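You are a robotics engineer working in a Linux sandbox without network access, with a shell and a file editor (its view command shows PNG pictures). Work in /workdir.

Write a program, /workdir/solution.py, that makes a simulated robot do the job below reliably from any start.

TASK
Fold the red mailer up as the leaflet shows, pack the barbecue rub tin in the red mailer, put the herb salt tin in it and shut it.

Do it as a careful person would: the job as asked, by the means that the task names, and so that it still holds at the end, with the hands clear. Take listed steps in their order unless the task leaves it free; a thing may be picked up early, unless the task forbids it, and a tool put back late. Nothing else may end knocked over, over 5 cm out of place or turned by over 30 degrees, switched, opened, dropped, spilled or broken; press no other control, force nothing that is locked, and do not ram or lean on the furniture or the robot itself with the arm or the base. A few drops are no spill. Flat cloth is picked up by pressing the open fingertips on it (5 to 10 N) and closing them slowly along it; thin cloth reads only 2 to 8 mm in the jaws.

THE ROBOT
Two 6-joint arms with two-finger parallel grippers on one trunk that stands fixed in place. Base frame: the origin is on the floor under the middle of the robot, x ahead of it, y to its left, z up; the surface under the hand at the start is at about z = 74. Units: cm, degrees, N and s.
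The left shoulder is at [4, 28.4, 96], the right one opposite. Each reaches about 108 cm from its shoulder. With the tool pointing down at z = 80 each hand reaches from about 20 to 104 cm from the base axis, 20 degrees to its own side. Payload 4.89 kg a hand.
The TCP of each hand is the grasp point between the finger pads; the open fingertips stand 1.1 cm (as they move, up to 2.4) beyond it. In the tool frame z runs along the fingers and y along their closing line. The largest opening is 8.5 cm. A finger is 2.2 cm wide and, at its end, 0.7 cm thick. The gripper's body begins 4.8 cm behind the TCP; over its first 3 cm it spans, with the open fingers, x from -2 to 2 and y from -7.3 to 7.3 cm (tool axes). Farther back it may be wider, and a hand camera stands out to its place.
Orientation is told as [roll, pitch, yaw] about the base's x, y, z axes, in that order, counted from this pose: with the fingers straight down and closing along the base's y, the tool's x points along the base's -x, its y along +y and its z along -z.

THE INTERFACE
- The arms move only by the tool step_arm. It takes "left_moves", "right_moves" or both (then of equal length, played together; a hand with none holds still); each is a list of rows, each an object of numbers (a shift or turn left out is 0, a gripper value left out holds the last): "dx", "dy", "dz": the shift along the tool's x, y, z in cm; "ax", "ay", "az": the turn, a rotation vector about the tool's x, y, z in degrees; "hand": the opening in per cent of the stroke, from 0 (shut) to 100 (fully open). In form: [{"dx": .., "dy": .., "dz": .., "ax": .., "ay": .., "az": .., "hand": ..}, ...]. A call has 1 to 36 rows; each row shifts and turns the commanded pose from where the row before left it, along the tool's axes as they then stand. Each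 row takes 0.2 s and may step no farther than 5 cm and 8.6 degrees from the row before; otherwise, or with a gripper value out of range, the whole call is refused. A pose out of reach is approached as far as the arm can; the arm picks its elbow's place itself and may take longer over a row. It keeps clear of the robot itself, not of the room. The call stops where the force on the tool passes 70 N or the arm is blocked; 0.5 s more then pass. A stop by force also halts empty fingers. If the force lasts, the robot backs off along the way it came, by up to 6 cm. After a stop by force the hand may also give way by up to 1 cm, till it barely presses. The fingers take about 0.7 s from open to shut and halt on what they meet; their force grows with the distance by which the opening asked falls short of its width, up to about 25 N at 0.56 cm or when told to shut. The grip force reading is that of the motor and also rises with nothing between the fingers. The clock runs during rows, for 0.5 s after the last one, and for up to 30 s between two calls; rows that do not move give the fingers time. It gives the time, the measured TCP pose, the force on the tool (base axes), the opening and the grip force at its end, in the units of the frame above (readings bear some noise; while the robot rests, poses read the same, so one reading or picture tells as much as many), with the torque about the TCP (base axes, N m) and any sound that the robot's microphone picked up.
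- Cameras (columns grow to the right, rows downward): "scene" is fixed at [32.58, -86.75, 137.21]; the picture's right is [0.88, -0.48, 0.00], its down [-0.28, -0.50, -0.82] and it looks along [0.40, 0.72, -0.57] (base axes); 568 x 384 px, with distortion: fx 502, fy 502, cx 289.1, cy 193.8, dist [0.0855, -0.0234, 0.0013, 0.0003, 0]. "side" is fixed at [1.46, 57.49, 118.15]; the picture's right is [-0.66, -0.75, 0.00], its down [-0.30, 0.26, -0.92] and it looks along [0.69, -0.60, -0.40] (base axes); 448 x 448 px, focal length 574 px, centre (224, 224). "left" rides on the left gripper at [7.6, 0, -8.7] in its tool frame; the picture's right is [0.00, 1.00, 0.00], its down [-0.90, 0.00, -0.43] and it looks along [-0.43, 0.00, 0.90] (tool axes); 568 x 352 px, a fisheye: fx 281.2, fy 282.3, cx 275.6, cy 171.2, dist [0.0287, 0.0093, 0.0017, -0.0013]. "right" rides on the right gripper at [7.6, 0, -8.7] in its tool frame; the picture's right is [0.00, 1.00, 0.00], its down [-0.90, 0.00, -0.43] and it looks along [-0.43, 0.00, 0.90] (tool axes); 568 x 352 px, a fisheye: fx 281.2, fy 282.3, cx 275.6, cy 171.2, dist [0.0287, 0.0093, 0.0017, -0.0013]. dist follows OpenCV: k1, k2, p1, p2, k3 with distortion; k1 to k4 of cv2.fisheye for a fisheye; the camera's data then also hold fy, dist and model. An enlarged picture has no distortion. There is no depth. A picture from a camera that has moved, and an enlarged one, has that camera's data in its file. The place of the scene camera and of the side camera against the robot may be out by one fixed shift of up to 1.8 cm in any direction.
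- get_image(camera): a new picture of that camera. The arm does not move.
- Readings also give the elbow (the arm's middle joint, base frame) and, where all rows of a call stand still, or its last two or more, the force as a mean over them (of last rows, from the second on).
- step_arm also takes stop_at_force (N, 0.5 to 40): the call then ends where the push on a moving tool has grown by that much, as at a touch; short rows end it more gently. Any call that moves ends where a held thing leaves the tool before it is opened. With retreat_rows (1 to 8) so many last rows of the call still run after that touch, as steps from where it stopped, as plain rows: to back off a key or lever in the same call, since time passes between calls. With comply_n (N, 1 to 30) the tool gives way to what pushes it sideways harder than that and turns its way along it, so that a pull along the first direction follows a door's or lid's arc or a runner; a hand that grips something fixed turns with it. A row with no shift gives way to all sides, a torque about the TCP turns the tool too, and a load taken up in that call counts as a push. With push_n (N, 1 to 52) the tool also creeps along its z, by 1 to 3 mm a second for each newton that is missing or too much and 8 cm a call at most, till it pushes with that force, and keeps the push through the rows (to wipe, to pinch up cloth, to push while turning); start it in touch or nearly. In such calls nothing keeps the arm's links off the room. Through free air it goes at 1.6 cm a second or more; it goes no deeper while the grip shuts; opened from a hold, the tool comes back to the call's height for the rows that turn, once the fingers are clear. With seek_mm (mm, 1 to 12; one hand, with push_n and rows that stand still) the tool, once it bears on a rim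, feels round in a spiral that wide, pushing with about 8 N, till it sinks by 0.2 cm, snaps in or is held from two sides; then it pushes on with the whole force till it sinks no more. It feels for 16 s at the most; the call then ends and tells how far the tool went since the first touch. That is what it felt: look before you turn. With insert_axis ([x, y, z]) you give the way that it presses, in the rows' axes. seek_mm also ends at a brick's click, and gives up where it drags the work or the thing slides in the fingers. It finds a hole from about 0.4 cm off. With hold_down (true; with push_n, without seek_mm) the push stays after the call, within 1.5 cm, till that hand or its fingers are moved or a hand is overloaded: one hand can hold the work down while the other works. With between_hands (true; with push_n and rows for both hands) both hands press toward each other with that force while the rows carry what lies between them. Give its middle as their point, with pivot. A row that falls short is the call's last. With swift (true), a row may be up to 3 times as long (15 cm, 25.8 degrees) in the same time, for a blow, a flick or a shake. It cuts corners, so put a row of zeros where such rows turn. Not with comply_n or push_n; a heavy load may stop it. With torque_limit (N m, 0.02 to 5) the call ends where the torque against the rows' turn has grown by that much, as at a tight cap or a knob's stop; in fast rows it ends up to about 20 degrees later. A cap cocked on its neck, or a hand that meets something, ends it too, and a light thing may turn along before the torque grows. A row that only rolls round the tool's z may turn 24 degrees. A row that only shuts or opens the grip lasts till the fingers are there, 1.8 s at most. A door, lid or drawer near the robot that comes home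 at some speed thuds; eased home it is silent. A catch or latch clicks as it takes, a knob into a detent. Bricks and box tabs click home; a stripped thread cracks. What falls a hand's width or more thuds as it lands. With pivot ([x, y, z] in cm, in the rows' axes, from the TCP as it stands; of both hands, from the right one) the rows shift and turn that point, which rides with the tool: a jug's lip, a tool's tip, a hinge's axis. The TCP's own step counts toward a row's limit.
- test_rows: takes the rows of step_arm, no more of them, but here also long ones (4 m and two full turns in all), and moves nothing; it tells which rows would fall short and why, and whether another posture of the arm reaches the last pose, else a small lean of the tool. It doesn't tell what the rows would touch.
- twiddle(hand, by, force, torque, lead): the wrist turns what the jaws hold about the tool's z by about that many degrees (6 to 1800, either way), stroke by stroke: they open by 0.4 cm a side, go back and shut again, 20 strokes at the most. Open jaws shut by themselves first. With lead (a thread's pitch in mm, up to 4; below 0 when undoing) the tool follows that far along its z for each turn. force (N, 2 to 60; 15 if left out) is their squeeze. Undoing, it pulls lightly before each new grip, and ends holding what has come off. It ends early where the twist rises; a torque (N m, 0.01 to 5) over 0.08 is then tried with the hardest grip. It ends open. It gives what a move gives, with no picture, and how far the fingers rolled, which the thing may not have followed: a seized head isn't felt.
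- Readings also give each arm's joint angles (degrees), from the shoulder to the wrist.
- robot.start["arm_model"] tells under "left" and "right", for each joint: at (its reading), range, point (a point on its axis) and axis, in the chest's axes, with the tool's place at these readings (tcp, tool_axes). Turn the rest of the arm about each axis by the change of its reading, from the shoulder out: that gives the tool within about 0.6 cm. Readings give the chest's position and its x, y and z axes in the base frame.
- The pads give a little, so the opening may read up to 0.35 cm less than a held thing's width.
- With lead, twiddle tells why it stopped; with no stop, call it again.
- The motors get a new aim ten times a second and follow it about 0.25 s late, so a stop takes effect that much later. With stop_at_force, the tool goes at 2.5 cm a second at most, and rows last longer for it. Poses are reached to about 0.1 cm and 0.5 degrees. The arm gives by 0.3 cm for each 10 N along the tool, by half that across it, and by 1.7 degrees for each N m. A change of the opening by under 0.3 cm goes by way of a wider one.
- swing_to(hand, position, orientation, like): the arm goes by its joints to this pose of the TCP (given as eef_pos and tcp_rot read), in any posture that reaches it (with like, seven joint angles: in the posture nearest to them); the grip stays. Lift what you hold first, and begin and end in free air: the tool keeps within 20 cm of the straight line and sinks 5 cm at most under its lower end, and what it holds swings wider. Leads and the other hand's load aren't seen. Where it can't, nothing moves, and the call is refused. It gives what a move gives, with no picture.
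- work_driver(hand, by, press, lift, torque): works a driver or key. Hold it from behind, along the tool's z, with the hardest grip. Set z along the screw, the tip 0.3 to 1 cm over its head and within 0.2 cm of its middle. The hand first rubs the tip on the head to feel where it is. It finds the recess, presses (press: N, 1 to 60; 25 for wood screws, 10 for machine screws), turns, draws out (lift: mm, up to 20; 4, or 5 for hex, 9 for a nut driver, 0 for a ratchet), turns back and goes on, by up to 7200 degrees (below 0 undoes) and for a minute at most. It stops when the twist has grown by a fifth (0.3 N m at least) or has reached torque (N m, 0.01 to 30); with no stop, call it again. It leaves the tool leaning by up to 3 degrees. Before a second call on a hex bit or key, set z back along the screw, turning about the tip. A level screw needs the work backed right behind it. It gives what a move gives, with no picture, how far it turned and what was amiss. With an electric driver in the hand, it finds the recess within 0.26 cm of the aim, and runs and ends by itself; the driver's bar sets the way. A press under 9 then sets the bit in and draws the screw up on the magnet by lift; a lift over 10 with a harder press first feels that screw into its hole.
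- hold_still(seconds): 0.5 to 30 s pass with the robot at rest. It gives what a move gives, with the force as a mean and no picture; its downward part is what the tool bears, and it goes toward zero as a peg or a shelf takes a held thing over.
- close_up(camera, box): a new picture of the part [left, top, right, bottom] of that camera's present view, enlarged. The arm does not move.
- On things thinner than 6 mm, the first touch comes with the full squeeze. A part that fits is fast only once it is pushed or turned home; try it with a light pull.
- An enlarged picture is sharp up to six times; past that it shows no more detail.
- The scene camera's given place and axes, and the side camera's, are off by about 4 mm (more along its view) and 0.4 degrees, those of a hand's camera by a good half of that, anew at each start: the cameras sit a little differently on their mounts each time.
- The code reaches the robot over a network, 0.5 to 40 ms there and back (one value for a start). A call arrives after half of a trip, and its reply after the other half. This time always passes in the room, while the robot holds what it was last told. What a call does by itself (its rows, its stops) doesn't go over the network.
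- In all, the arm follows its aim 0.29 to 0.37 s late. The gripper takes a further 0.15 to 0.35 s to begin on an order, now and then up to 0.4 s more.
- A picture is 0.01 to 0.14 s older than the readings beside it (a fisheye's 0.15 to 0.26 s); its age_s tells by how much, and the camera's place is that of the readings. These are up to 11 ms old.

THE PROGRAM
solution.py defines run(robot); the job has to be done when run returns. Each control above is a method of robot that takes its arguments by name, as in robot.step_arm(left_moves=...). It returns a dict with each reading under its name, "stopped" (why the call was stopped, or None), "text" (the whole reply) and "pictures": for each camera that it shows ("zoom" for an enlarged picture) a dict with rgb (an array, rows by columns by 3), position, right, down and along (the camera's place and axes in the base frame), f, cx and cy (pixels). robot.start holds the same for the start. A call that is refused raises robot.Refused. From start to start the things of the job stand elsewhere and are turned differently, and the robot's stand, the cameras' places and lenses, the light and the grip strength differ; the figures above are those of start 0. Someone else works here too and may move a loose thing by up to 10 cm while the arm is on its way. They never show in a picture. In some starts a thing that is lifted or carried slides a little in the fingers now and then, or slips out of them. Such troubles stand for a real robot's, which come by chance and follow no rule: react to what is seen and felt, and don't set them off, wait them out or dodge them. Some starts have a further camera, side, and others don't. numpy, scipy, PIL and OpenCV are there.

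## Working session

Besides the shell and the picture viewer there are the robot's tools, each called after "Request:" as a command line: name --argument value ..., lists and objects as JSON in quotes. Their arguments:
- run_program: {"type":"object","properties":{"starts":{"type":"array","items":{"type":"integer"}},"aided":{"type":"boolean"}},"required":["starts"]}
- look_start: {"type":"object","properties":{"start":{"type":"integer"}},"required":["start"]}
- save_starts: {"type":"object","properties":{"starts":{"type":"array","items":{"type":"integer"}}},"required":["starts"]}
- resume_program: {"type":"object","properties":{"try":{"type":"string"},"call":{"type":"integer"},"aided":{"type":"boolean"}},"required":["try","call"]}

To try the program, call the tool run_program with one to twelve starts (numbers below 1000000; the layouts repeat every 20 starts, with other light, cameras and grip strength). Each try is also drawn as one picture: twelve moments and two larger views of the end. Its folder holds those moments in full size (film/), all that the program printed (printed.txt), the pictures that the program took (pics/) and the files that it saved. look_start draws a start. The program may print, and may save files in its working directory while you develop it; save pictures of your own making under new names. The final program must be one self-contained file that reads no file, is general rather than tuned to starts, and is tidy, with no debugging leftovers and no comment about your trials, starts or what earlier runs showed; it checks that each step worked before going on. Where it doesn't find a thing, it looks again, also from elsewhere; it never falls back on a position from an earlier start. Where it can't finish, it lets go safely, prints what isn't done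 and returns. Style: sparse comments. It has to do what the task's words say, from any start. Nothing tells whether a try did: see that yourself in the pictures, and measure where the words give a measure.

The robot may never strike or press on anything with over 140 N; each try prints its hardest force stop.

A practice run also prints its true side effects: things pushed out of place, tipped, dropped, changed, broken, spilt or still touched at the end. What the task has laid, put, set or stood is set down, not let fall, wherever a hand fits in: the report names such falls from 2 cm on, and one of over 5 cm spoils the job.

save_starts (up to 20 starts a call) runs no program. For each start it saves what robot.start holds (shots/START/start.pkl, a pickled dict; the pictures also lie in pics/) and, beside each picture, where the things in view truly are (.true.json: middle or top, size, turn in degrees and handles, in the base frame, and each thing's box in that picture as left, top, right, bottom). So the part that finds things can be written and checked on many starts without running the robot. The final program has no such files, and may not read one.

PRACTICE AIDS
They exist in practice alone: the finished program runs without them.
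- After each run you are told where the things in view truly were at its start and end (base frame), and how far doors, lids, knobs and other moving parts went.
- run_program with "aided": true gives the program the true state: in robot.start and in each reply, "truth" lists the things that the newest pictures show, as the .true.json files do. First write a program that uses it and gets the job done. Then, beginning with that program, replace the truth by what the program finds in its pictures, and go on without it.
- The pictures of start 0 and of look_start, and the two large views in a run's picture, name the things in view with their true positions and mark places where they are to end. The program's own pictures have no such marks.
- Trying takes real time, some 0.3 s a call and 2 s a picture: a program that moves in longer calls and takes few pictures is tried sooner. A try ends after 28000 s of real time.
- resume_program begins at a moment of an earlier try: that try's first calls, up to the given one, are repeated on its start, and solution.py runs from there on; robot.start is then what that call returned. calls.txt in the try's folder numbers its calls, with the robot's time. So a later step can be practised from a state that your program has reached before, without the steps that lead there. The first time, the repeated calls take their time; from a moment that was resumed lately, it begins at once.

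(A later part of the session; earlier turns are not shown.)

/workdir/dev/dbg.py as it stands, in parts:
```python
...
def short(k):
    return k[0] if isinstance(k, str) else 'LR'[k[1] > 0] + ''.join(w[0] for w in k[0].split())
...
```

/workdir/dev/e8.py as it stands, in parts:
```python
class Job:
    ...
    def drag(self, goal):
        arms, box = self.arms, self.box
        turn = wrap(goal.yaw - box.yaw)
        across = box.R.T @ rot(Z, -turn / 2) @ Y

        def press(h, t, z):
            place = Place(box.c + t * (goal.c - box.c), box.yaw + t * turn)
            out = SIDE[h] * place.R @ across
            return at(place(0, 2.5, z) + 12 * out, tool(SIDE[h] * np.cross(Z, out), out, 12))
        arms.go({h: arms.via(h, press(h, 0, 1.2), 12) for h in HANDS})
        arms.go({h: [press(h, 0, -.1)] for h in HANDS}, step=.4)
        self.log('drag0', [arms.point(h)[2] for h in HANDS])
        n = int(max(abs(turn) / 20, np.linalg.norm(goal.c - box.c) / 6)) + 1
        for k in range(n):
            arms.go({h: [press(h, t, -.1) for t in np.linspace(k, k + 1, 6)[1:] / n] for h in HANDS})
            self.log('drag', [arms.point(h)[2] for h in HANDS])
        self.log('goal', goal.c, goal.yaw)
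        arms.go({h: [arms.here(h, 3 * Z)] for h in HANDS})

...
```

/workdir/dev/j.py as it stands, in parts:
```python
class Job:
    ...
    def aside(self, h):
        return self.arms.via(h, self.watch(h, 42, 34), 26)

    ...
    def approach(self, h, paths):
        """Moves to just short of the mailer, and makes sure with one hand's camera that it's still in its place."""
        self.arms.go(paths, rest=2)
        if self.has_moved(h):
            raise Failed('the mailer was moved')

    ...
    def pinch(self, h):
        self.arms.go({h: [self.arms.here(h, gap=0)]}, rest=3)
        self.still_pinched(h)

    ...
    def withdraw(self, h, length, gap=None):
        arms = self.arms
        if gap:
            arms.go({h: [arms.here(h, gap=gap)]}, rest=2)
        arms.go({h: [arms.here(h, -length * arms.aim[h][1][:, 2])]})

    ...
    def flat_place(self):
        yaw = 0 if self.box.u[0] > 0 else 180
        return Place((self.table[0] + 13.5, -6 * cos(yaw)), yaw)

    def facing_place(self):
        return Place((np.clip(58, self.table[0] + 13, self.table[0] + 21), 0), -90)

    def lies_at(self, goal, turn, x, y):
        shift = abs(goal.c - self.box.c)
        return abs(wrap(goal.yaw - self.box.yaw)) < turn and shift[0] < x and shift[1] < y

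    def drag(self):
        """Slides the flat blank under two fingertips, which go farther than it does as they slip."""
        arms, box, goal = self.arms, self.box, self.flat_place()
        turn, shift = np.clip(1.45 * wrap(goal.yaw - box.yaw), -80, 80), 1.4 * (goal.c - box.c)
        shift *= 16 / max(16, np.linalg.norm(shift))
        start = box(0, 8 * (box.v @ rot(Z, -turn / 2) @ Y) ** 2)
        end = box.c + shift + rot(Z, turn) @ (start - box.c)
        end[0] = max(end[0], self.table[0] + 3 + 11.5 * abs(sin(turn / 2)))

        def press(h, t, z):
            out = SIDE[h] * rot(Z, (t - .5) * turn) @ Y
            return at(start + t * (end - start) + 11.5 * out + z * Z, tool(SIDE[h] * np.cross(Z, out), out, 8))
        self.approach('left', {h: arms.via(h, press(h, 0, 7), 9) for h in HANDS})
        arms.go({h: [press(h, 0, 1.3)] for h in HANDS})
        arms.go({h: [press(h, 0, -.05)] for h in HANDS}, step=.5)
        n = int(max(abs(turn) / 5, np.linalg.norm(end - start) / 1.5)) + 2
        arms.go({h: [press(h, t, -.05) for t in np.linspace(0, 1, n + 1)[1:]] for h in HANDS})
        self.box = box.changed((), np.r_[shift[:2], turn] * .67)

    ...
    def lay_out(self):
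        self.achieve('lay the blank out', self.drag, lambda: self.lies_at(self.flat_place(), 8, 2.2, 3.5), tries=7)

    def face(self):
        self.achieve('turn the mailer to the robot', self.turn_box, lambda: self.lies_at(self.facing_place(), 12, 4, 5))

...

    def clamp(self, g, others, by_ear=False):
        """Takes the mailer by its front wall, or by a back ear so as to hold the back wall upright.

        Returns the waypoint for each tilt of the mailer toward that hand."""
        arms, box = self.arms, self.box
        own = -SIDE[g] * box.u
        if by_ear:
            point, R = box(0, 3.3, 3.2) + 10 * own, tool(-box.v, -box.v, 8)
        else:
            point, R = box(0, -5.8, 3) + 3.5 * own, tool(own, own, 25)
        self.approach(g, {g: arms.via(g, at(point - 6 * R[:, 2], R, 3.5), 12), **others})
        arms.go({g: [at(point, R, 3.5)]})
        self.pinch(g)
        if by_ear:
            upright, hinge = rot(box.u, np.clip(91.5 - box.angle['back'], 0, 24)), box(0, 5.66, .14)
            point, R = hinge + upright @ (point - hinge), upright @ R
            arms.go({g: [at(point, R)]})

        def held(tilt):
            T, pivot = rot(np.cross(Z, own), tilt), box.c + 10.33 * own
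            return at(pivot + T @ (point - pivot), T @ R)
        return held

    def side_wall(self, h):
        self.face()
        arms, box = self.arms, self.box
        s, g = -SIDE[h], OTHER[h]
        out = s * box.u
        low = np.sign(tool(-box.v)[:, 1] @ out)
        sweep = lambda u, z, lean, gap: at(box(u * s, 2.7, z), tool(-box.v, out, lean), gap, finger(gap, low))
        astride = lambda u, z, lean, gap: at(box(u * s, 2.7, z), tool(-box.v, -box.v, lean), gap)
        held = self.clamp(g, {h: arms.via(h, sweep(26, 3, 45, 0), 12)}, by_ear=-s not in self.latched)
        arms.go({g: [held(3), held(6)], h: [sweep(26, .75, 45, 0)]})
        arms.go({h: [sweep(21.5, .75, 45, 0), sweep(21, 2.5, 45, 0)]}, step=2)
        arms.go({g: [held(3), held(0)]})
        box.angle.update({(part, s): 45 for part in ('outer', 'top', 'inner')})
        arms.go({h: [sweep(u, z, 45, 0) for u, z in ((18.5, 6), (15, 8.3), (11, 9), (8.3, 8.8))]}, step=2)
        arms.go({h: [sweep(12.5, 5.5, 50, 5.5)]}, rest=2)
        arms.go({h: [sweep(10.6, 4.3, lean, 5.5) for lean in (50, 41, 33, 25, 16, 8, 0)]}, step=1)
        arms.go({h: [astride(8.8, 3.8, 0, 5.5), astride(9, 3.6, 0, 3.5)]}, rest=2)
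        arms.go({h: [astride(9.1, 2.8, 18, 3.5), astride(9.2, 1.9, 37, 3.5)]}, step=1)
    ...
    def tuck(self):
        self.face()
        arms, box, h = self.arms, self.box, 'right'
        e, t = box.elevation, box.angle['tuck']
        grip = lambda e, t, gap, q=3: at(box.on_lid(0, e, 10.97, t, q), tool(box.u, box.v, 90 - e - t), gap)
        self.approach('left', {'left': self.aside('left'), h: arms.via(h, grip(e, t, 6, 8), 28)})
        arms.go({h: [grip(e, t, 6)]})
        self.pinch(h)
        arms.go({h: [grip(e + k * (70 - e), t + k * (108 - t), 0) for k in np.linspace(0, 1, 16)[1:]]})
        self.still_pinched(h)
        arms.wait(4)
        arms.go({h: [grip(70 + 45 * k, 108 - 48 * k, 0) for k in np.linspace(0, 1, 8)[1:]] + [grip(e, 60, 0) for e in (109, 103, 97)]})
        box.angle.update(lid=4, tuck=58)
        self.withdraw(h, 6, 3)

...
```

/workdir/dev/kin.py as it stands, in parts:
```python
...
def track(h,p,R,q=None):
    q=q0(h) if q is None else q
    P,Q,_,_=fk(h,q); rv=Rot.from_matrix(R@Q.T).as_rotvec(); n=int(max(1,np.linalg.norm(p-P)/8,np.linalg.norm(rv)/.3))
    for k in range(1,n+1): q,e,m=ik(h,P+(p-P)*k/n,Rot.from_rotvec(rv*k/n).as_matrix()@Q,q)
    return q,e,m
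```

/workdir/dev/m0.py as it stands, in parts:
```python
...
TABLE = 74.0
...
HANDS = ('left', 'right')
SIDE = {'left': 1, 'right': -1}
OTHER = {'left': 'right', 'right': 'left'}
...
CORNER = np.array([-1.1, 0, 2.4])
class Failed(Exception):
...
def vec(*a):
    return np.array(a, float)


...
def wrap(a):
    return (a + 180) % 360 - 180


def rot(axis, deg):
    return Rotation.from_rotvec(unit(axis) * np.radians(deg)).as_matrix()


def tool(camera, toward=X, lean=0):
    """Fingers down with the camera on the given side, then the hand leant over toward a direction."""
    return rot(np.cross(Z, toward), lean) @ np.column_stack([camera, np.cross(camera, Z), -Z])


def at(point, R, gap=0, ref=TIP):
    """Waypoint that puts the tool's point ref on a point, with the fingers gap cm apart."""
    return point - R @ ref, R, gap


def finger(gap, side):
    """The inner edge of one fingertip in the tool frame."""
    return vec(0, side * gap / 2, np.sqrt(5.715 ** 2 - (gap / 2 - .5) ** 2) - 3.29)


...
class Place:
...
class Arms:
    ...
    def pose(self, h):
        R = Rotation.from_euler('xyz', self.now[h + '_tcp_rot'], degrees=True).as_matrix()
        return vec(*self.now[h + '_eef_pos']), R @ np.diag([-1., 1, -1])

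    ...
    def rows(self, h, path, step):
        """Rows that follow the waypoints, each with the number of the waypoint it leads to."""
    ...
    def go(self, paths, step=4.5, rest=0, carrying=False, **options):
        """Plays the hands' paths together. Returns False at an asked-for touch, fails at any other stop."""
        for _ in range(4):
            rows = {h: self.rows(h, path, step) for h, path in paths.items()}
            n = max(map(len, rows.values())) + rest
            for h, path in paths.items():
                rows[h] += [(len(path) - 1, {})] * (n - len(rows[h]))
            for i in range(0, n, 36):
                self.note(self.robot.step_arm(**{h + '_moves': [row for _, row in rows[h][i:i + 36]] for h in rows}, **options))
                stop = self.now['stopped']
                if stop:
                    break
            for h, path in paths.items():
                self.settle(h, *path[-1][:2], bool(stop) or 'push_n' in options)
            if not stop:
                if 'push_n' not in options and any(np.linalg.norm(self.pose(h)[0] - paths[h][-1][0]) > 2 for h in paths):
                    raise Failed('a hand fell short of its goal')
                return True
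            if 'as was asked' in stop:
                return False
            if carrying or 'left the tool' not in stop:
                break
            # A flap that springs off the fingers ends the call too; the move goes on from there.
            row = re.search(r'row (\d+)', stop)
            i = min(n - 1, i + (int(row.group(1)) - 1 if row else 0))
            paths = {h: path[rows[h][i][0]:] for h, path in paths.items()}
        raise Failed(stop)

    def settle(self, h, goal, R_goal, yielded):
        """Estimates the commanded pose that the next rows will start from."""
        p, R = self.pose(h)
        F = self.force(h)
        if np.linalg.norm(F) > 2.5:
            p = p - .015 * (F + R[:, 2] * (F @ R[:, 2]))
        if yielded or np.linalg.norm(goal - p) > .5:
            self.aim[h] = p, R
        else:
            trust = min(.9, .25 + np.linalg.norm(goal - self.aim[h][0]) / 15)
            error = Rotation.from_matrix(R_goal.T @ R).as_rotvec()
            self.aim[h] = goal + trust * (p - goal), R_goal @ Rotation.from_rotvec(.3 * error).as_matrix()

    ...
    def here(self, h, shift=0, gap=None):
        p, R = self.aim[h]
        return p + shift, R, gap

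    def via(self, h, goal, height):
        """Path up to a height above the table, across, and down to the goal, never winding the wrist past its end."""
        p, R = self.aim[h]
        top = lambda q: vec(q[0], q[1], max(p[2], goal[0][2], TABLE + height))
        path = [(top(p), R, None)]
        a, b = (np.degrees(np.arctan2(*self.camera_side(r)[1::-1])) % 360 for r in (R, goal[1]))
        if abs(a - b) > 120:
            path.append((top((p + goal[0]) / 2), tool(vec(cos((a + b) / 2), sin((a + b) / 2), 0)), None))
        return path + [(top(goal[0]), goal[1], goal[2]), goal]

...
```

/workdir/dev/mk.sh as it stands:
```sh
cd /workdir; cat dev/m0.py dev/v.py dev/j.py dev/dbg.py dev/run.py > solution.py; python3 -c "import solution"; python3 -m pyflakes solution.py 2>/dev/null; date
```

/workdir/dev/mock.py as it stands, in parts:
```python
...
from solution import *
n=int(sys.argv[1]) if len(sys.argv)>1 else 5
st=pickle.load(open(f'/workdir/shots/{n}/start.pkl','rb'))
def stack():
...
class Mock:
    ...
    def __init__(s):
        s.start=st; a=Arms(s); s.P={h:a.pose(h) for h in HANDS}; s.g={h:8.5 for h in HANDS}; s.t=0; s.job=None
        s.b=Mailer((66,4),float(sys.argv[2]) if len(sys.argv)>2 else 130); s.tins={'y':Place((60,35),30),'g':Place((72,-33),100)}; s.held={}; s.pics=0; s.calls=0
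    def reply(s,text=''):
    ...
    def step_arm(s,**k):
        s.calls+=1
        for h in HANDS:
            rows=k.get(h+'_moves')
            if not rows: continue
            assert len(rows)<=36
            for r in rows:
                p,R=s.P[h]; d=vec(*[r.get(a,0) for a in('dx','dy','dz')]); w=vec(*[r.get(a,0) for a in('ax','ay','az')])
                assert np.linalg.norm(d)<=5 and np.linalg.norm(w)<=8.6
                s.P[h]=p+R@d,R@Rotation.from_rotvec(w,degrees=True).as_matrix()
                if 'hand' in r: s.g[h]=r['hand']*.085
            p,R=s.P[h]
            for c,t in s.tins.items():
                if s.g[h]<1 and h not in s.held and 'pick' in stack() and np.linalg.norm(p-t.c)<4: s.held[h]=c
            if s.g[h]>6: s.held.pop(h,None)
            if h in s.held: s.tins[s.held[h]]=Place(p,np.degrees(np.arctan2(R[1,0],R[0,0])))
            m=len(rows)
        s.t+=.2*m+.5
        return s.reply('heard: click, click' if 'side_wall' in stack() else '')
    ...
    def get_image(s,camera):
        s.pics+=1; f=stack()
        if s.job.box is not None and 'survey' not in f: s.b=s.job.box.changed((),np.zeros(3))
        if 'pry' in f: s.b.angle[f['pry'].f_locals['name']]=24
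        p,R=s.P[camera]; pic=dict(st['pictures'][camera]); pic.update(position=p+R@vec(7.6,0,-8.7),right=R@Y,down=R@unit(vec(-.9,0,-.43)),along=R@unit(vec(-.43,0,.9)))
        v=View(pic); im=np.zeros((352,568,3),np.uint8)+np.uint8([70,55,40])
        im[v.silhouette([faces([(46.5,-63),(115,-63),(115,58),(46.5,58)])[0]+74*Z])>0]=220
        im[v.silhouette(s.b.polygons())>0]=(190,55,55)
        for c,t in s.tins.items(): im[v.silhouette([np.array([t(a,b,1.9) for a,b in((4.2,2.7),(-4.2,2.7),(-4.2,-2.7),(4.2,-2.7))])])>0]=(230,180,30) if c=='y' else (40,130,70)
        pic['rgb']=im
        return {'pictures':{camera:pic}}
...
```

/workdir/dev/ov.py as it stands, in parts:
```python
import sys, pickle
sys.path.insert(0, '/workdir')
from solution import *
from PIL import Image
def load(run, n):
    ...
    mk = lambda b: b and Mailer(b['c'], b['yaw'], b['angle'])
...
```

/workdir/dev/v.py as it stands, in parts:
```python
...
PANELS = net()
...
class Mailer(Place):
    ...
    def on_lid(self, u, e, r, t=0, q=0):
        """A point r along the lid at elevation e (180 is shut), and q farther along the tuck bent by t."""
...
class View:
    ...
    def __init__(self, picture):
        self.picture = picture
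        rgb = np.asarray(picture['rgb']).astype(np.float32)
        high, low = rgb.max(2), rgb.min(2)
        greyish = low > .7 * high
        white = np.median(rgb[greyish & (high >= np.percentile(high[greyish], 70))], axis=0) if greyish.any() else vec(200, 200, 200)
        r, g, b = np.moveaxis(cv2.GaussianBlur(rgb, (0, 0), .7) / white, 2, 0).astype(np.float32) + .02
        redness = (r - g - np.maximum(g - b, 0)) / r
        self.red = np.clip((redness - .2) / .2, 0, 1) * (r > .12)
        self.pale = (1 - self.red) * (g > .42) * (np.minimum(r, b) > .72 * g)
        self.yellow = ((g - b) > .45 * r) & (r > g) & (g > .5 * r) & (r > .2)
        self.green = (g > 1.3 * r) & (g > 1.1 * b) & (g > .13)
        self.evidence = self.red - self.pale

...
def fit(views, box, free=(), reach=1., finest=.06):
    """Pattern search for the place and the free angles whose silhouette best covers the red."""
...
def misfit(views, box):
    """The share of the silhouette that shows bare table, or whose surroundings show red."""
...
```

Request:
run_program --starts '[17,2]' --aided true

```text
start 17: the program crashed; ended at 14 s after 11 calls; force stops 1, the hardest at 70 N; side effects: gift is still touched; picture: runs/036_start17/film.png
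truly, at the start (base frame, cm): red mailer middle [55.4, -6.6, 74.1], turned -77.0 degrees; barbecue rub tin middle [55.9, 35.2, 74.9], turned 57.0 degrees; red mailer inside top [55.8, -6.5, 74.3], turned -77.0 degrees; herb salt tin middle [46.2, -33.2, 74.9], turned -5.0 degrees; red mailer left inner wall middle [50.8, 13.3, 74.1], turned to 0.0 degrees (shut 90.0, open 0.0); red mailer left wall top middle [51.6, 10.0, 74.1], turned to 0.0 degrees (shut 90.0, open 0.0); red mailer right inner wall middle [60.1, -26.4, 74.1], turned to 0.0 degrees (shut 90.0, open 0.0); red mailer left outer wall middle [52.4, 6.6, 74.1], turned to -0.0 degrees (shut 90.0, open 0.0); red mailer right wall top middle [59.3, -23.1, 74.1], turned to 0.0 degrees (shut 90.0, open 0.0); red mailer left back ear middle [61.1, 7.6, 74.1], turned to 0.0 degrees (shut 90.0, open 0.0); red mailer left front ear middle [44.2, 3.7, 74.1], turned to -0.0 degrees (shut 90.0, open 0.0); red mailer right outer wall middle [58.5, -19.7, 74.1], turned to -0.0 degrees (shut 90.0, open 0.0); red mailer right back ear middle [66.7, -16.8, 74.1], turned to 0.0 degrees (shut 90.0, open 0.0); red mailer left lid wing middle [69.9, 8.6, 74.1], turned to 0.0 degrees (shut 90.0, open 0.0); red mailer right front ear middle [49.8, -20.7, 74.1], turned to -0.0 degrees (shut 90.0, open 0.0); mailer leaflet middle [95.9, -24.1, 87.3], turned -96.0 degrees
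truly, at the end (base frame, cm): red mailer middle [55.8, -7.4, 74.1], turned -77.0 degrees; barbecue rub tin middle [55.9, 35.2, 74.9], turned 57.0 degrees; red mailer inside top [56.2, -7.3, 74.3], turned -77.0 degrees; herb salt tin middle [46.2, -33.2, 74.9], turned -5.0 degrees; red mailer front wall middle [47.3, -9.3, 74.2], turned to 0.2 degrees (shut 90.0, open 0.0); red mailer back wall middle [64.4, -5.4, 74.1], turned to 0.0 degrees (shut 90.0, open 0.0); red mailer right outer wall middle [58.8, -20.5, 74.2], turned to 0.2 degrees (shut 90.0, open 0.0); red mailer right front ear middle [50.1, -21.5, 74.2], turned to 0.0 degrees (shut 90.0, open 0.0); red mailer right back ear middle [67.0, -17.6, 74.2], turned to 0.0 degrees (shut 90.0, open 0.0); red mailer right wall top middle [59.6, -23.9, 74.2], turned to -0.0 degrees (shut 90.0, open 0.0); red mailer left outer wall middle [52.8, 5.8, 74.1], turned to 0.0 degrees (shut 90.0, open 0.0); red mailer left front ear middle [44.6, 2.9, 74.2], turned to 0.0 degrees (shut 90.0, open 0.0); red mailer left back ear middle [61.5, 6.8, 74.1], turned to 0.0 degrees (shut 90.0, open 0.0); red mailer right inner wall middle [60.4, -27.3, 74.2], turned to -0.0 degrees (shut 90.0, open 0.0); red mailer lid middle [72.8, -3.5, 74.1], turned to 0.0 degrees (shut 90.0, open 0.0); red mailer left wall top middle [52.1, 9.2, 74.1], turned to -0.0 degrees (shut 90.0, open 0.0)
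truly, parts that move: red mailer left inner wall turns from 90 (shut) to 0 (open) degrees: 0 at the start, 0 to 0 on the way, -0 at the end; red mailer left wall top turns from 90 (shut) to 0 (open) degrees: 0 at the start, 0 to 0 on the way, -0 at the end; red mailer right inner wall turns from 90 (shut) to 0 (open) degrees: 0 at the start, 0 to 0 on the way, -0 at the end; red mailer left outer wall turns from 90 (shut) to 0 (open) degrees: -0 at the start, -0 to -0 on the way, 0 at the end; red mailer right wall top turns from 90 (shut) to 0 (open) degrees: 0 at the start, 0 to 0 on the way, -0 at the end; red mailer left back ear turns from 90 (shut) to 0 (open) degrees: 0 at the start, 0 to 0 on the way, 0 at the end; red mailer left front ear turns from 90 (shut) to 0 (open) degrees: -0 at the start, -0 to -0 on the way, 0 at the end; red mailer right outer wall turns from 90 (shut) to 0 (open) degrees: -0 at the start, -0 to 0.2 on the way, 0.2 at the end
Traceback (most recent call last):
  File "solution.py", line 1080, in run
    arms.go({h: [way(p + 6 * d * Y, z)]}, step=step); F = arms.force(h)
    ~~~~~~~^^^^^^^^^^^^^^^^^^^^^^^^^^^^^^^^^^^^^^^^^
  File "solution.py", line 151, in go
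    raise Failed(stop)
<run_path>.Failed: stopped in row 2 (left hand): the force on the tool passed its limit at 70 N (the readings are from after the stop); the commanded pose is now the measured one

start 2: the program ran to its end; ended at 91 s after 70 calls; force stops 0; side effects: none; picture: runs/036_start2/film.png
truly, at the start (base frame, cm): red mailer middle [51.5, 11.4, 74.1], turned -160.0 degrees; barbecue rub tin middle [57.7, 32.1, 74.9], turned -6.0 degrees; red mailer inside top [51.6, 11.0, 74.3], turned -160.0 degrees; herb salt tin middle [57.9, -33.4, 74.9], turned 23.0 degrees; red mailer left front ear middle [60.2, 23.8, 74.1], turned to -0.0 degrees (shut 90.0, open 0.0); pusher middle [60.5, 65.0, 78.0], turned -96.0 degrees; red mailer lid middle [57.4, -5.0, 74.1], turned to -0.0 degrees (shut 90.0, open 0.0); red mailer tuck flap middle [60.3, -12.8, 74.1], turned to -0.0 degrees (shut 90.0, open 0.0); red mailer right lid wing middle [46.6, -9.0, 74.1], turned to 0.0 degrees (shut 90.0, open 0.0); red mailer back wall middle [54.5, 3.1, 74.1], turned to -0.0 degrees (shut 90.0, open 0.0); red mailer front wall middle [48.5, 19.6, 74.1], turned to 0.0 degrees (shut 90.0, open 0.0); red mailer right back ear middle [42.7, -1.0, 74.1], turned to 0.0 degrees (shut 90.0, open 0.0); red mailer left lid wing middle [68.3, -1.1, 74.1], turned to 0.0 degrees (shut 90.0, open 0.0); red mailer left wall top middle [67.4, 17.2, 74.1], turned to 0.0 degrees (shut 90.0, open 0.0); red mailer left inner wall middle [70.6, 18.4, 74.1], turned to 0.0 degrees (shut 90.0, open 0.0); red mailer left outer wall middle [64.1, 16.0, 74.1], turned to -0.0 degrees (shut 90.0, open 0.0)
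truly, at the end (base frame, cm): red mailer middle [54.8, 15.3, 74.2], turned -159.0 degrees; barbecue rub tin middle [57.6, 32.9, 74.9], turned 3.0 degrees; red mailer inside top [54.9, 14.9, 74.3], turned -159.0 degrees; herb salt tin middle [57.9, -33.4, 74.9], turned 23.0 degrees; red mailer front wall middle [51.6, 23.5, 74.2], turned to 0.2 degrees (shut 90.0, open 0.0); red mailer left front ear middle [63.4, 27.8, 74.2], turned to 0.4 degrees (shut 90.0, open 0.0); red mailer left outer wall middle [67.4, 20.1, 74.2], turned to 0.0 degrees (shut 90.0, open 0.0); red mailer back wall middle [57.9, 7.0, 74.2], turned to 0.0 degrees (shut 90.0, open 0.0); red mailer right front ear middle [40.0, 19.0, 74.2], turned to 0.1 degrees (shut 90.0, open 0.0); red mailer right outer wall middle [42.1, 10.5, 74.2], turned to 0.0 degrees (shut 90.0, open 0.0); red mailer left wall top middle [70.6, 21.3, 74.2], turned to 0.0 degrees (shut 90.0, open 0.0); red mailer left back ear middle [69.5, 11.6, 74.2], turned to 0.0 degrees (shut 90.0, open 0.0); red mailer right back ear middle [46.2, 2.8, 74.2], turned to 0.1 degrees (shut 90.0, open 0.0); red mailer right wall top middle [38.9, 9.3, 74.2], turned to 0.0 degrees (shut 90.0, open 0.0); red mailer left inner wall middle [73.8, 22.5, 74.2], turned to 0.0 degrees (shut 90.0, open 0.0); red mailer lid middle [60.9, -1.0, 74.2], turned to -0.0 degrees (shut 90.0, open 0.0)
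truly, parts that move: red mailer left front ear turns from 90 (shut) to 0 (open) degrees: -0 at the start, -0 to 0.4 on the way, 0.4 at the end; red mailer lid turns from 90 (shut) to 0 (open) degrees: -0 at the start, -0 to -0 on the way, -0 at the end; red mailer tuck flap turns from 90 (shut) to 0 (open) degrees: -0 at the start, -0 to -0 on the way, -0 at the end; red mailer right lid wing turns from 90 (shut) to 0 (open) degrees: 0 at the start, 0 to 0.2 on the way, 0.2 at the end; red mailer back wall turns from 90 (shut) to 0 (open) degrees: -0 at the start, -0 to -0 on the way, 0 at the end; red mailer front wall turns from 90 (shut) to 0 (open) degrees: 0 at the start, 0 to 0.2 on the way, 0.2 at the end; red mailer right back ear turns from 90 (shut) to 0 (open) degrees: 0 at the start, 0 to 0.1 on the way, 0.1 at the end; red mailer left lid wing turns from 90 (shut) to 0 (open) degrees: 0 at the start, 0 to 0 on the way, 0 at the end
```

```bash
cd /workdir; grep -E '>>>|!' runs/036_start17/log.txt runs/036_start2/log.txt | cut -d: -f2-; cat runs/036_start17/log.txt
```

```text
>>> y8 eff 0.22 turn -1.0 [-1.1  0.3  3.5] [-0.3  0.1 -0.6]
  ! 11 stopped in row 2 (left hand): the force on the tool passed its limit at 70 N (the readings are from after the stop); the
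>>> y8 eff 0.48 turn -1.0 [-1.8  1.4  8.4] [-0.6 -2.   6.8]
>>> y8 fast eff 0.48 turn 1.0 [-3.3  1.3 10.2] [-1.3  3.7  8.6]
>>> y8 slow eff 0.47 turn 0.0 [-4.2 -1.3 10.5] [-2.9 -3.8 11.6]
>>> y8 light eff 0.45 turn 1.0 [-1.4  0.   3. ] [-1.   4.2 10.7]
>>> y8 hard eff 0.55 turn -1.0 [-5.1  1.2 17.9] [-3.2 -8.6 21.1]
>>> v eff 0.47 turn 1.0 [-2.7 -0.1  8.8] [-0.7  4.6 11.1]
>>> v eff 0.47 turn 0.0 [-3.3 -1.   9. ] [-1.8 -4.4 10.6]
>>> x8 eff 0.52 turn 1.0 [-1.3  1.   8.1] [-0.7  2.8  6.6]
>>> x30 eff 0.58 turn -1.0 [ 0.8 -1.8  8.3] [-0.9 -4.6  7.3]
>>> open3 eff 0.43 turn 1.0 [-2.9  1.1 10.7] [ 0.   2.4 14.6]
>>> open3 x8 eff 0.37 turn -1.0 [-1.8  1.4  7.8] [-1.7 -0.2  7.4]
  ! 61 stopped in row 3 (left hand): the held thing left the tool; the commanded pose is now the measured one
  ! 63 stopped in row 1 (left hand): the held thing left the tool; the commanded pose is now the measured one
>>> open8 eff 0.40 turn 1.0 [-2.3  0.7  8.7] [ 0.   3.9 11.1]
>>> y30 eff 0.48 turn -1.0 [-0.7 -0.1  3.6] [-1.2 -2.5  4.7]
 3 2s run:1070<<module>:74 (55.4, -6.6, -77.0)  l8.52 r0.00
 4 6s run:1078<<module>:74   l0.00 r0.00
 5 7s run:1079<<module>:74   l0.00[-1  0  4] r0.00
 6 9s run:1080<<module>:74 (55.5, -5.3, -78.0)  l0.00 r0.00
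 7 10s run:1081<<module>:74   l0.00 r0.00
>>> y8 eff 0.22 turn -1.0 [-1.1  0.3  3.5] [-0.3  0.1 -0.6]
 9 12s run:1078<<module>:74   l0.00 r0.00
 10 13s run:1079<<module>:74   l0.00[-1  2  7] r0.00
 11 14s run:1080<<module>:74 (55.8, -7.4, -77.0)  l1.14[ 0 -2  5] r0.00
  ! 11 stopped in row 2 (left hand): the force on the tool passed its limit at 70 N (the readings are from after the stop); the
```

```bash
cd /workdir; python3 dev/ov.py 033_start3 267 268
```

```text
(no output)
```

View /workdir/pics/m.png

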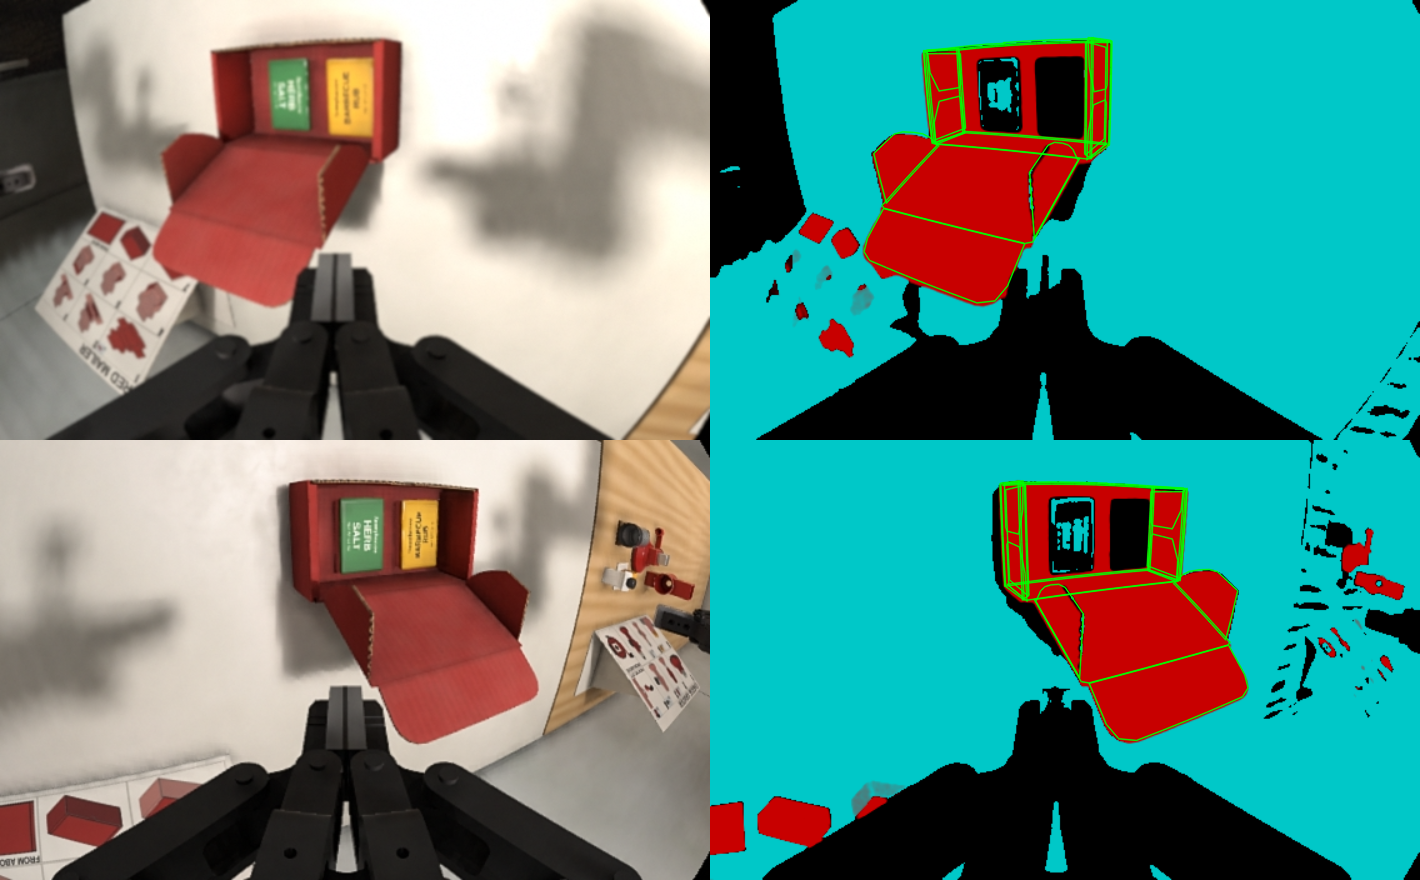

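```bash
cd /workdir; cat > dev/evalv.py <<'EOF'
import sys; sys.path.insert(0,'/workdir/dev')
from ov import *
import glob
from multiprocessing import Pool
def job(a):
    run, n, by = a
    v = load(run, n); t = v.truth
    if by == 'pry':
        name = 'front' if v.est.angle['front'] < 60 else 'tuck'
        b = fit([v], v.est, [name])[0]
        return f'{run} {n} pry {name} {b.angle[name]:.0f} ({t.angle[name]:.0f})', None
    vs = [load(run, n - 1), v]
    free = ['front', 'back', 'lid', 'tuck'] + [k for k in PANELS if not isinstance(k, str) and abs(t.angle[k] - v.est.angle[k]) > 3]
    b = fit(vs, v.est, free)[0]
    return None, [*(b.c - t.c)[:2], wrap(b.yaw - t.yaw), b.angle['front'] - t.angle['front'], b.angle['back'] - t.angle['back'], b.elevation - t.elevation, misfit(vs, b), t.angle['front'], t.angle['back']]
jobs = []
for run in sys.argv[1:]:
    last = None
    for f in sorted(glob.glob(f'runs/{run}/v*.pkl')):
        d = pickle.load(open(f, 'rb')); n = int(f[-7:-4])
        if d['est'] and d['truth']:
            if d['by'] == 'pry': jobs.append((run, n, 'pry'))
            elif d['h'] == 'right' and last == (n - 1, 'left', d['by']) and d['by'] in ('views_from', '<listcomp>') and d['truth']['angle'].get(('outer', -1), 0) != 0 or d['h'] == 'right' and last == (n - 1, 'left', d['by']) and d['by'] == 'views_from': jobs.append((run, n, 'look'))
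        last = (n, d['h'], d['by'])
with Pool(8) as p: res = p.map(job, jobs)
print('; '.join(r[0][8:] for r in res if r[0]))
E = np.array([r[1] for r in res if r[1]])
for name, m in (('flat', E[:, 7] < 30), ('front', (E[:, 7] > 30) & (E[:, 8] < 30)), ('both', (E[:, 8] > 60) & (E[:, 8] < 83)), ('latched', E[:, 8] > 83)):
    e = E[m, :7]; print(name, m.sum(), 'med', np.median(e, 0), 'mad', np.median(abs(e - np.median(e, 0)), 0), 'mis', np.round(np.percentile(e[:, 6], (50, 90, 100)), 3))
EOF
nproc; time python3 dev/evalv.py 033_start2 033_start3 033_start4 033_start7 033_start10 033_start17
python3 - <<'EOF'
s=open('dev/v.py').read()
s=s.replace("""        self.red = np.clip((redness - .2) / .2, 0, 1) * (r > .12)
        self.pale = (1 - self.red) * (g > .42) * (np.minimum(r, b) > .72 * g)
""","""        self.red = np.clip((redness - np.clip(.55 - r / 2, .2, .35)) / .15, 0, 1) * (r > .12)
        pale = (g > .42) & (np.minimum(r, b) > .72 * g) & (self.red < .5)
        _, labels, stats, _ = cv2.connectedComponentsWithStats(pale.astype(np.uint8))
        self.pale = (1 - self.red) * pale * (stats[labels, cv2.CC_STAT_AREA] > 2000)
""")
open('dev/v.py','w').write(s)
EOF
sh dev/mk.sh; python3 dev/evalv.py 033_start2 033_start3 033_start4 033_start7 033_start10 033_start17
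```

```text
2
t2 53 pry front 12 (21); t2 59 pry front 16 (24); t2 65 pry front 15 (25); t2 71 pry front 14 (25); t2 77 pry front 15 (26); t2 83 pry front 15 (27); t2 89 pry front 15 (28); t2 119 pry tuck 24 (21); t3 53 pry front 21 (20); t3 71 pry tuck 10 (6); t3 77 pry tuck 22 (21); t4 83 pry front 17 (20); t4 101 pry tuck 24 (21); t7 69 pry front 15 (22); t7 75 pry front 16 (24); t7 93 pry tuck 20 (20); t10 64 pry front 22 (21); t10 82 pry tuck 8 (12); t10 88 pry tuck 18 (24); t17 112 pry front 21 (21); t17 130 pry tuck 24 (22)
flat 34 med [-0.19 -0.06  0.09 -1.24  0.    0.    0.01] mad [0.12 0.13 0.22 1.46 0.62 0.05 0.  ] mis [0.01 0.01 0.03]
front 6 med [-0.19 -0.13  0.17  2.91  0.   -0.26  0.01] mad [0.11 0.04 0.39 0.4  0.41 0.36 0.  ] mis [0.01 0.01 0.01]
both 38 med [-0.11 -0.12  0.    3.09 -1.65  1.35  0.02] mad [0.13 0.08 0.19 0.9  1.   1.51 0.  ] mis [0.02 0.02 0.03]
latched 22 med [ 0.15 -0.11 -0.16  3.54  1.7   0.05  0.03] mad [0.16 0.04 0.22 1.81 1.42 1.1  0.01] mis [0.03 0.05 0.06]
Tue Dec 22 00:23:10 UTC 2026
t2 53 pry front 21 (21); t2 59 pry front 25 (24); t2 65 pry front 26 (25); t2 71 pry front 25 (25); t2 77 pry front 26 (26); t2 83 pry front 28 (27); t2 89 pry front 28 (28); t2 119 pry tuck 23 (21); t3 53 pry front 21 (20); t3 71 pry tuck 7 (6); t3 77 pry tuck 22 (21); t4 83 pry front 17 (20); t4 101 pry tuck 25 (21); t7 69 pry front 24 (22); t7 75 pry front 26 (24); t7 93 pry tuck 20 (20); t10 64 pry front 21 (21); t10 82 pry tuck 8 (12); t10 88 pry tuck 22 (24); t17 112 pry front 22 (21); t17 130 pry tuck 24 (22)
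flat 34 med [-0.19 -0.09  0.11 -0.62  0.    0.    0.  ] mad [0.12 0.14 0.21 1.99 0.62 0.62 0.  ] mis [0.   0.   0.02]
front 6 med [-0.14 -0.16  0.22  2.67 -0.05  0.05  0.  ] mad [0.05 0.05 0.38 0.61 0.89 0.31 0.  ] mis [0. 0. 0.]
both 38 med [-0.09 -0.1   0.06  3.15 -1.6   1.89  0.01] mad [0.1  0.09 0.22 1.19 0.85 1.44 0.  ] mis [0.01 0.02 0.02]
latched 22 med [ 0.15 -0.14 -0.12  3.54  0.25  0.1   0.01] mad [0.18 0.04 0.25 1.81 1.45 1.1  0.  ] mis [0.01 0.01 0.02]
real	1m1.312s
user	1m57.884s
sys	0m1.368s
```

```bash
cd /workdir; python3 - <<'EOF'
s=open('dev/m0.py').read()
a=s.index("                stop = self.now['stopped']\n"); b=s.index("    def settle(")
s=s[:a]+'''                short = {key.split()[0]: str(text) for key, text in self.now.items() if 'out of reach' in key}
                stop = self.now['stopped'] or ' '.join(short.values())
                if stop:
                    break
            for h, path in paths.items():
                self.settle(h, *path[-1][:2], bool(stop) or 'push_n' in options)
            off = max(np.linalg.norm(self.pose(h)[0] - paths[h][-1][0]) for h in paths)
            if not self.now['stopped'] and (off < 2 - bool(short) or 'push_n' in options):
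                return True
            if 'as was asked' in stop:
                return False
            if not short and (carrying or 'left the tool' not in stop):
                break
            # The move goes on after a flap has sprung off the fingers, and past a waypoint that is out of reach.
            row = re.search(r'row (\\d+)', stop)
            i = min(n - 1, i + (int(row.group(1)) - 1 if row else 0))
            paths = {h: path[min(rows[h][i][0] + (h in short), len(path) - 1):] for h, path in paths.items()}
        raise Failed(stop or 'a hand fell short of its goal')

'''+s[b:]
open('dev/m0.py','w').write(s)

s=open('dev/j.py').read()
def rep(a,b):
    global s
    assert s.count(a)==1,(s.count(a),a)
    s=s.replace(a,b)
rep("self.table[0] + 13, self.table[0] + 21","self.table[0] + 10.5, self.table[0] + 21")
rep('''np.clip(1.45 * wrap(goal.yaw - box.yaw), -80, 80), 1.4 * (goal.c - box.c)''','''np.clip(2.1 * wrap(goal.yaw - box.yaw), -80, 80), 1.7 * (goal.c - box.c)''')
rep('''return at(start + t * (end - start) + 11.5 * out + z * Z, tool(SIDE[h] * np.cross(Z, out), out, 8))''',
    '''return at(start + t * (end - start) + 12 * out + z * Z, tool(out, out, 15), 0, CORNER * (-1, 1, 1))''')
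rep("start = box(0, 8 * (box.v","start = box(0, 8.5 * (box.v")
rep("self.table[0] + 3 + 11.5 * abs","self.table[0] + 3 + 12 * abs")
rep("{h: [press(h, 0, -.05)] for h in HANDS}","{h: [press(h, 0, -.1)] for h in HANDS}")
rep("{h: [press(h, t, -.05) for t","{h: [press(h, t, -.1) for t")
rep("np.r_[shift[:2], turn] * .67","np.r_[shift[:2], turn] * .45")
rep("self.lies_at(self.flat_place(), 8, 2.2, 3.5), tries=7)","self.lies_at(self.flat_place(), 13, 2.5, 4), tries=8)")
a=s.index("    def clamp("); b=s.index("    # Tins")
s=s[:a]+'''    def clamp(self, g, others, by_ear=False):
        """Takes the mailer by its front wall, or by a back ear so as to hold the back wall just short of upright.

        Returns the waypoint for a tilt of the mailer toward that hand and a further fold of the held wall."""
        arms, box = self.arms, self.box
        own = -SIDE[g] * box.u
        if by_ear:
            point, R = box(0, 3.3, 3.2) + 10 * own, tool(-box.v, -box.v, 8)
            end, upright = 1, np.clip(86.5 - box.angle['back'], 0, 24)
        else:
            point, R = box(0, -5.7, 3) + 3.5 * own, tool(own, own, 25)
            end, upright = -1, -1.5

        def held(tilt=0, fold=0):
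            hinge, pivot = box(0, 5.66 * end, .14), box.c + 10.33 * own
            F, T = rot(end * box.u, upright + fold), rot(np.cross(Z, own), tilt)
            return at(pivot + T @ (hinge + F @ (point - hinge) - pivot), T @ F @ R)
        self.approach(g, {g: arms.via(g, at(point - 6 * R[:, 2], R, 3.5), 12), **others})
        arms.go({g: [at(point, R, 3.5)]})
        self.pinch(g)
        arms.go({g: [held()]})
        return held

    def side_wall(self, h):
        self.face()
        arms, box = self.arms, self.box
        s, g = -SIDE[h], OTHER[h]
        out = s * box.u
        low = np.sign(tool(-box.v)[:, 1] @ out)
        sweep = lambda u, z, lean, gap: at(box(u * s, 2.7, z), tool(-box.v, out, lean), gap, finger(gap, low))
        astride = lambda u, z, lean, gap: at(box(u * s, 2.7, z), tool(-box.v, -box.v, lean), gap)
        held = self.clamp(g, {h: arms.via(h, sweep(26, 3, 45, 0), 12)}, by_ear=-s not in self.latched)
        if box.angle['top', s] + box.angle['inner', s] < 60:
            arms.go({g: [held(3), held(6)], h: [sweep(26, .75, 45, 0)]})
            arms.go({h: [sweep(21.5, .75, 45, 0), sweep(21, 2.5, 45, 0)]}, step=2)
            arms.go({g: [held(3), held()]})
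            arms.go({h: [sweep(u, z, 45, 0) for u, z in ((18.5, 6), (15, 8.3), (11, 9), (8.3, 8.8))]}, step=2)
            arms.go({h: [sweep(12.5, 5.5, 50, 5.5)]}, rest=2)
        else:
            arms.go({h: [sweep(24, 2, 50, 8.5)]}, rest=3)
            arms.go({h: [sweep(u, z, 50, 8.5) for u, z in ((21, 1.2), (14, 1.3), (11.6, 3.2), (10.6, 4.3))]}, step=2)
        box.angle.update({('outer', s): 50, ('top', s): 45, ('inner', s): 55})
        arms.go({h: [sweep(10.6, 4.3, lean, 5.5) for lean in (50, 41, 33, 25, 16, 8, 0)]}, step=1)
        arms.go({h: [astride(8.8, 3.8, 0, 5.5), astride(9, 3.6, 0, 3.5)]}, rest=2)
        arms.go({h: [astride(9.1, 2.8, 18, 3.5), astride(9.2, 1.9, 37, 3.5)]}, step=1)
        arms.clicks = 0
        for z, fold in ((1.9, 0), (1.9, -3), (1.6, 3), (2.2, -5), (1.9, 0)):
            arms.go({g: [held(0, fold)], h: [astride(10, z, 37, 2.5), astride(10, z, 37, 0)]}, rest=4)
            arms.go({h: [astride(10, z, 37, .75)]}, rest=3)
            arms.go({h: [astride(10, .7, 37, .75)]}, step=.2, stop_at_force=30)
            if arms.clicks > 1:
                break
        if arms.clicks:
            self.latched.add(s)
            box.angle.update({(part, s): 90 for part in ('outer', 'top', 'inner')}, back=87, front=88)
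        arms.go({h: [arms.here(h, gap=3)]}, rest=2)
        arms.go({h: [at(box(10 * s, 2, 11), tool(-box.v, -box.v, 30), 3)]})
        self.withdraw(g, 10, 3)

'''+s[b:]
rep('''        grip = lambda e, t, gap, q=3: at(box.on_lid(0, e, 10.97, t, q), tool(box.u, box.v, 90 - e - t), gap)
        self.approach('left', {'left': self.aside('left'), h: arms.via(h, grip(e, t, 6, 8), 28)})
''','''
        def grip(e, t, gap, back=0):
            R = tool(box.u, box.v, min(12, 90 - e - t))
            return at(box.on_lid(0, e, 10.97, t, 3) - back * R[:, 2], R, gap)
        self.approach('left', {'left': self.aside('left'), h: arms.via(h, grip(e, t, 6, 5), 26)})
''')
open('dev/j.py','w').write(s)

s=open('dev/mock.py').read()
rep("n=int(sys.argv[1]) if len(sys.argv)>1 else 5\n","sys.path.insert(0,'/workdir/dev'); import kin\nn=5; E=float(sys.argv[1]); W={}\n")
rep("s.b=Mailer((66,4),","s.q={h:kin.track(h,*s.P[h])[0] for h in HANDS}; s.b=Mailer((E+22,4),")
rep("Place((60,35),30),'g':Place((72,-33),100)","Place((E+14,35),30),'g':Place((E+30,-33),100)")
rep("                if 'hand' in r:","""                s.q[h],e,mg=kin.ik(h,*s.P[h],s.q[h]); q=s.q[h]
                if q[2]<22 or e>.1 or mg<8 or not 12<q[4]%180<168:
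                    f=sys._getframe(1)
                    while f.f_code.co_name in('go','f','push','approach','views_from','withdraw','hold','clamp'): f=f.f_back
                    key=h,f.f_code.co_name,f.f_lineno
                    if key not in W or q[2]<W[key][0][2]: W[key]=(q.round(),round(e,1),s.P[h][0].round())
                    if q[2]<8: s.q[h][2]=8
                if 'hand' in r:""")
rep("(46.5,-63),(115,-63),(115,58),(46.5,58)","(E,-63),(115,-63),(115,58),(E,58)")
rep("if 'pry' in f: s.b.angle[f['pry'].f_locals['name']]=24","if 'pry' in f: s.b.angle[f['pry'].f_locals['name']]=24\n        if 'look' in f and s.b.angle['wing',1]>70 and s.b.angle['tuck']<20: s.b.angle['tuck']=-14")
s+="for k,v in W.items(): print(k,*v)\n"
open('dev/mock.py','w').write(s)
EOF
printf '\n\ndef run(robot):\n    Dev(Spy(robot)).work()\n' > dev/full.py; cp dev/full.py dev/run.py; sh dev/mk.sh; mkdir -p /tmp/mock; cd /tmp/mock; (python3 /workdir/dev/mock.py 51.5 130 > a.txt 2>&1 &  python3 /workdir/dev/mock.py 31.5 -50 > b.txt 2>&1; wait); cat a.txt b.txt; python3 -c "
import sys; sys.path.insert(0,'/workdir/dev'); import kin; print(kin.AM['left']['range'])"
```

```text
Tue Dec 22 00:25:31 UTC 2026
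Both tins are packed and the mailer is shut.
523.0000000000002 216 66
('right', 'tuck', 885) [ 20.  68.  -4.  53.  86. -70.] 0.6 [ 76.  -0. 104.]
('right', 'shut', 908) [ 20.  69.  -6.  39.  81. -71.] 0.9 [ 71.  -0. 104.]
Both tins are packed and the mailer is shut.
523.4000000000002 216 66
[[-170.0, 170.0], [-95.0, 112.0], [0.0, 0.0], [2.0, 164.0], [-66.0, 273.0], [-170.0, 170.0], [-175.0, 175.0]]
```

```bash
cd /workdir; python3 - <<'EOF'
s=open('dev/m0.py').read()
a="""        top = lambda q: vec(q[0], q[1], max(p[2], goal[0][2], TABLE + height))
        path = [(top(p), R, None)]
"""
assert a in s
s=s.replace(a,"""        level = max(min(p[2], TABLE + 26), goal[0][2], TABLE + height)
        top = lambda q: vec(q[0], q[1], level)
        path = [(vec(p[0], p[1], max(p[2], level)), R, None)]
""")
open('dev/m0.py','w').write(s)
EOF
sh dev/mk.sh; cd /tmp/mock; sed -i "s/if q\[2\]<22 or/if q[2]<25 or/" /workdir/dev/mock.py; (python3 /workdir/dev/mock.py 51.5 130 > a.txt 2>&1 &  python3 /workdir/dev/mock.py 51.5 -80 > b.txt 2>&1; wait); cat a.txt b.txt; grep -n "self.approach" /workdir/solution.py
```

```text
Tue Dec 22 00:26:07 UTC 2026
Both tins are packed and the mailer is shut.
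520.8000000000002 216 66
('right', 'tuck', 886) [ 20.  61.  16.  66.  86. -70.] 0.0 [ 76.  -0. 100.]
('right', 'shut', 909) [ 20.  63.  12.  51.  82. -71.] 0.0 [ 71.  -0. 100.]
Both tins are packed and the mailer is shut.
524.6000000000001 216 66
('left', 'drag', 554) [   7.   65.    9.   66.   77. -124.] 0.0 [ 86.  14. 100.]
('right', 'tuck', 886) [ 20.  61.  16.  66.  86. -70.] 0.0 [ 76.   0. 100.]
('right', 'shut', 909) [ 20.  63.  12.  51.  82. -71.] 0.0 [ 71.  -0. 100.]
502:        self.approach(h, {h: arms.via(h, at(point + 5 * Z, R), height), **others})
554:        self.approach('left', {h: arms.via(h, press(h, 0, 7), 9) for h in HANDS})
565:        self.approach(h, {h: arms.via(h, grip(box, 9, 4), 12), OTHER[h]: self.aside(OTHER[h])})
721:        self.approach(g, {g: arms.via(g, at(point - 6 * R[:, 2], R, 3.5), 12), **others})
886:        self.approach('left', {'left': self.aside('left'), h: arms.via(h, grip(e, t, 6, 5), 26)})
909:        self.approach(g, {g: self.aside(g), h: arms.via(h, straddle(e, t, 3), 26)})
```

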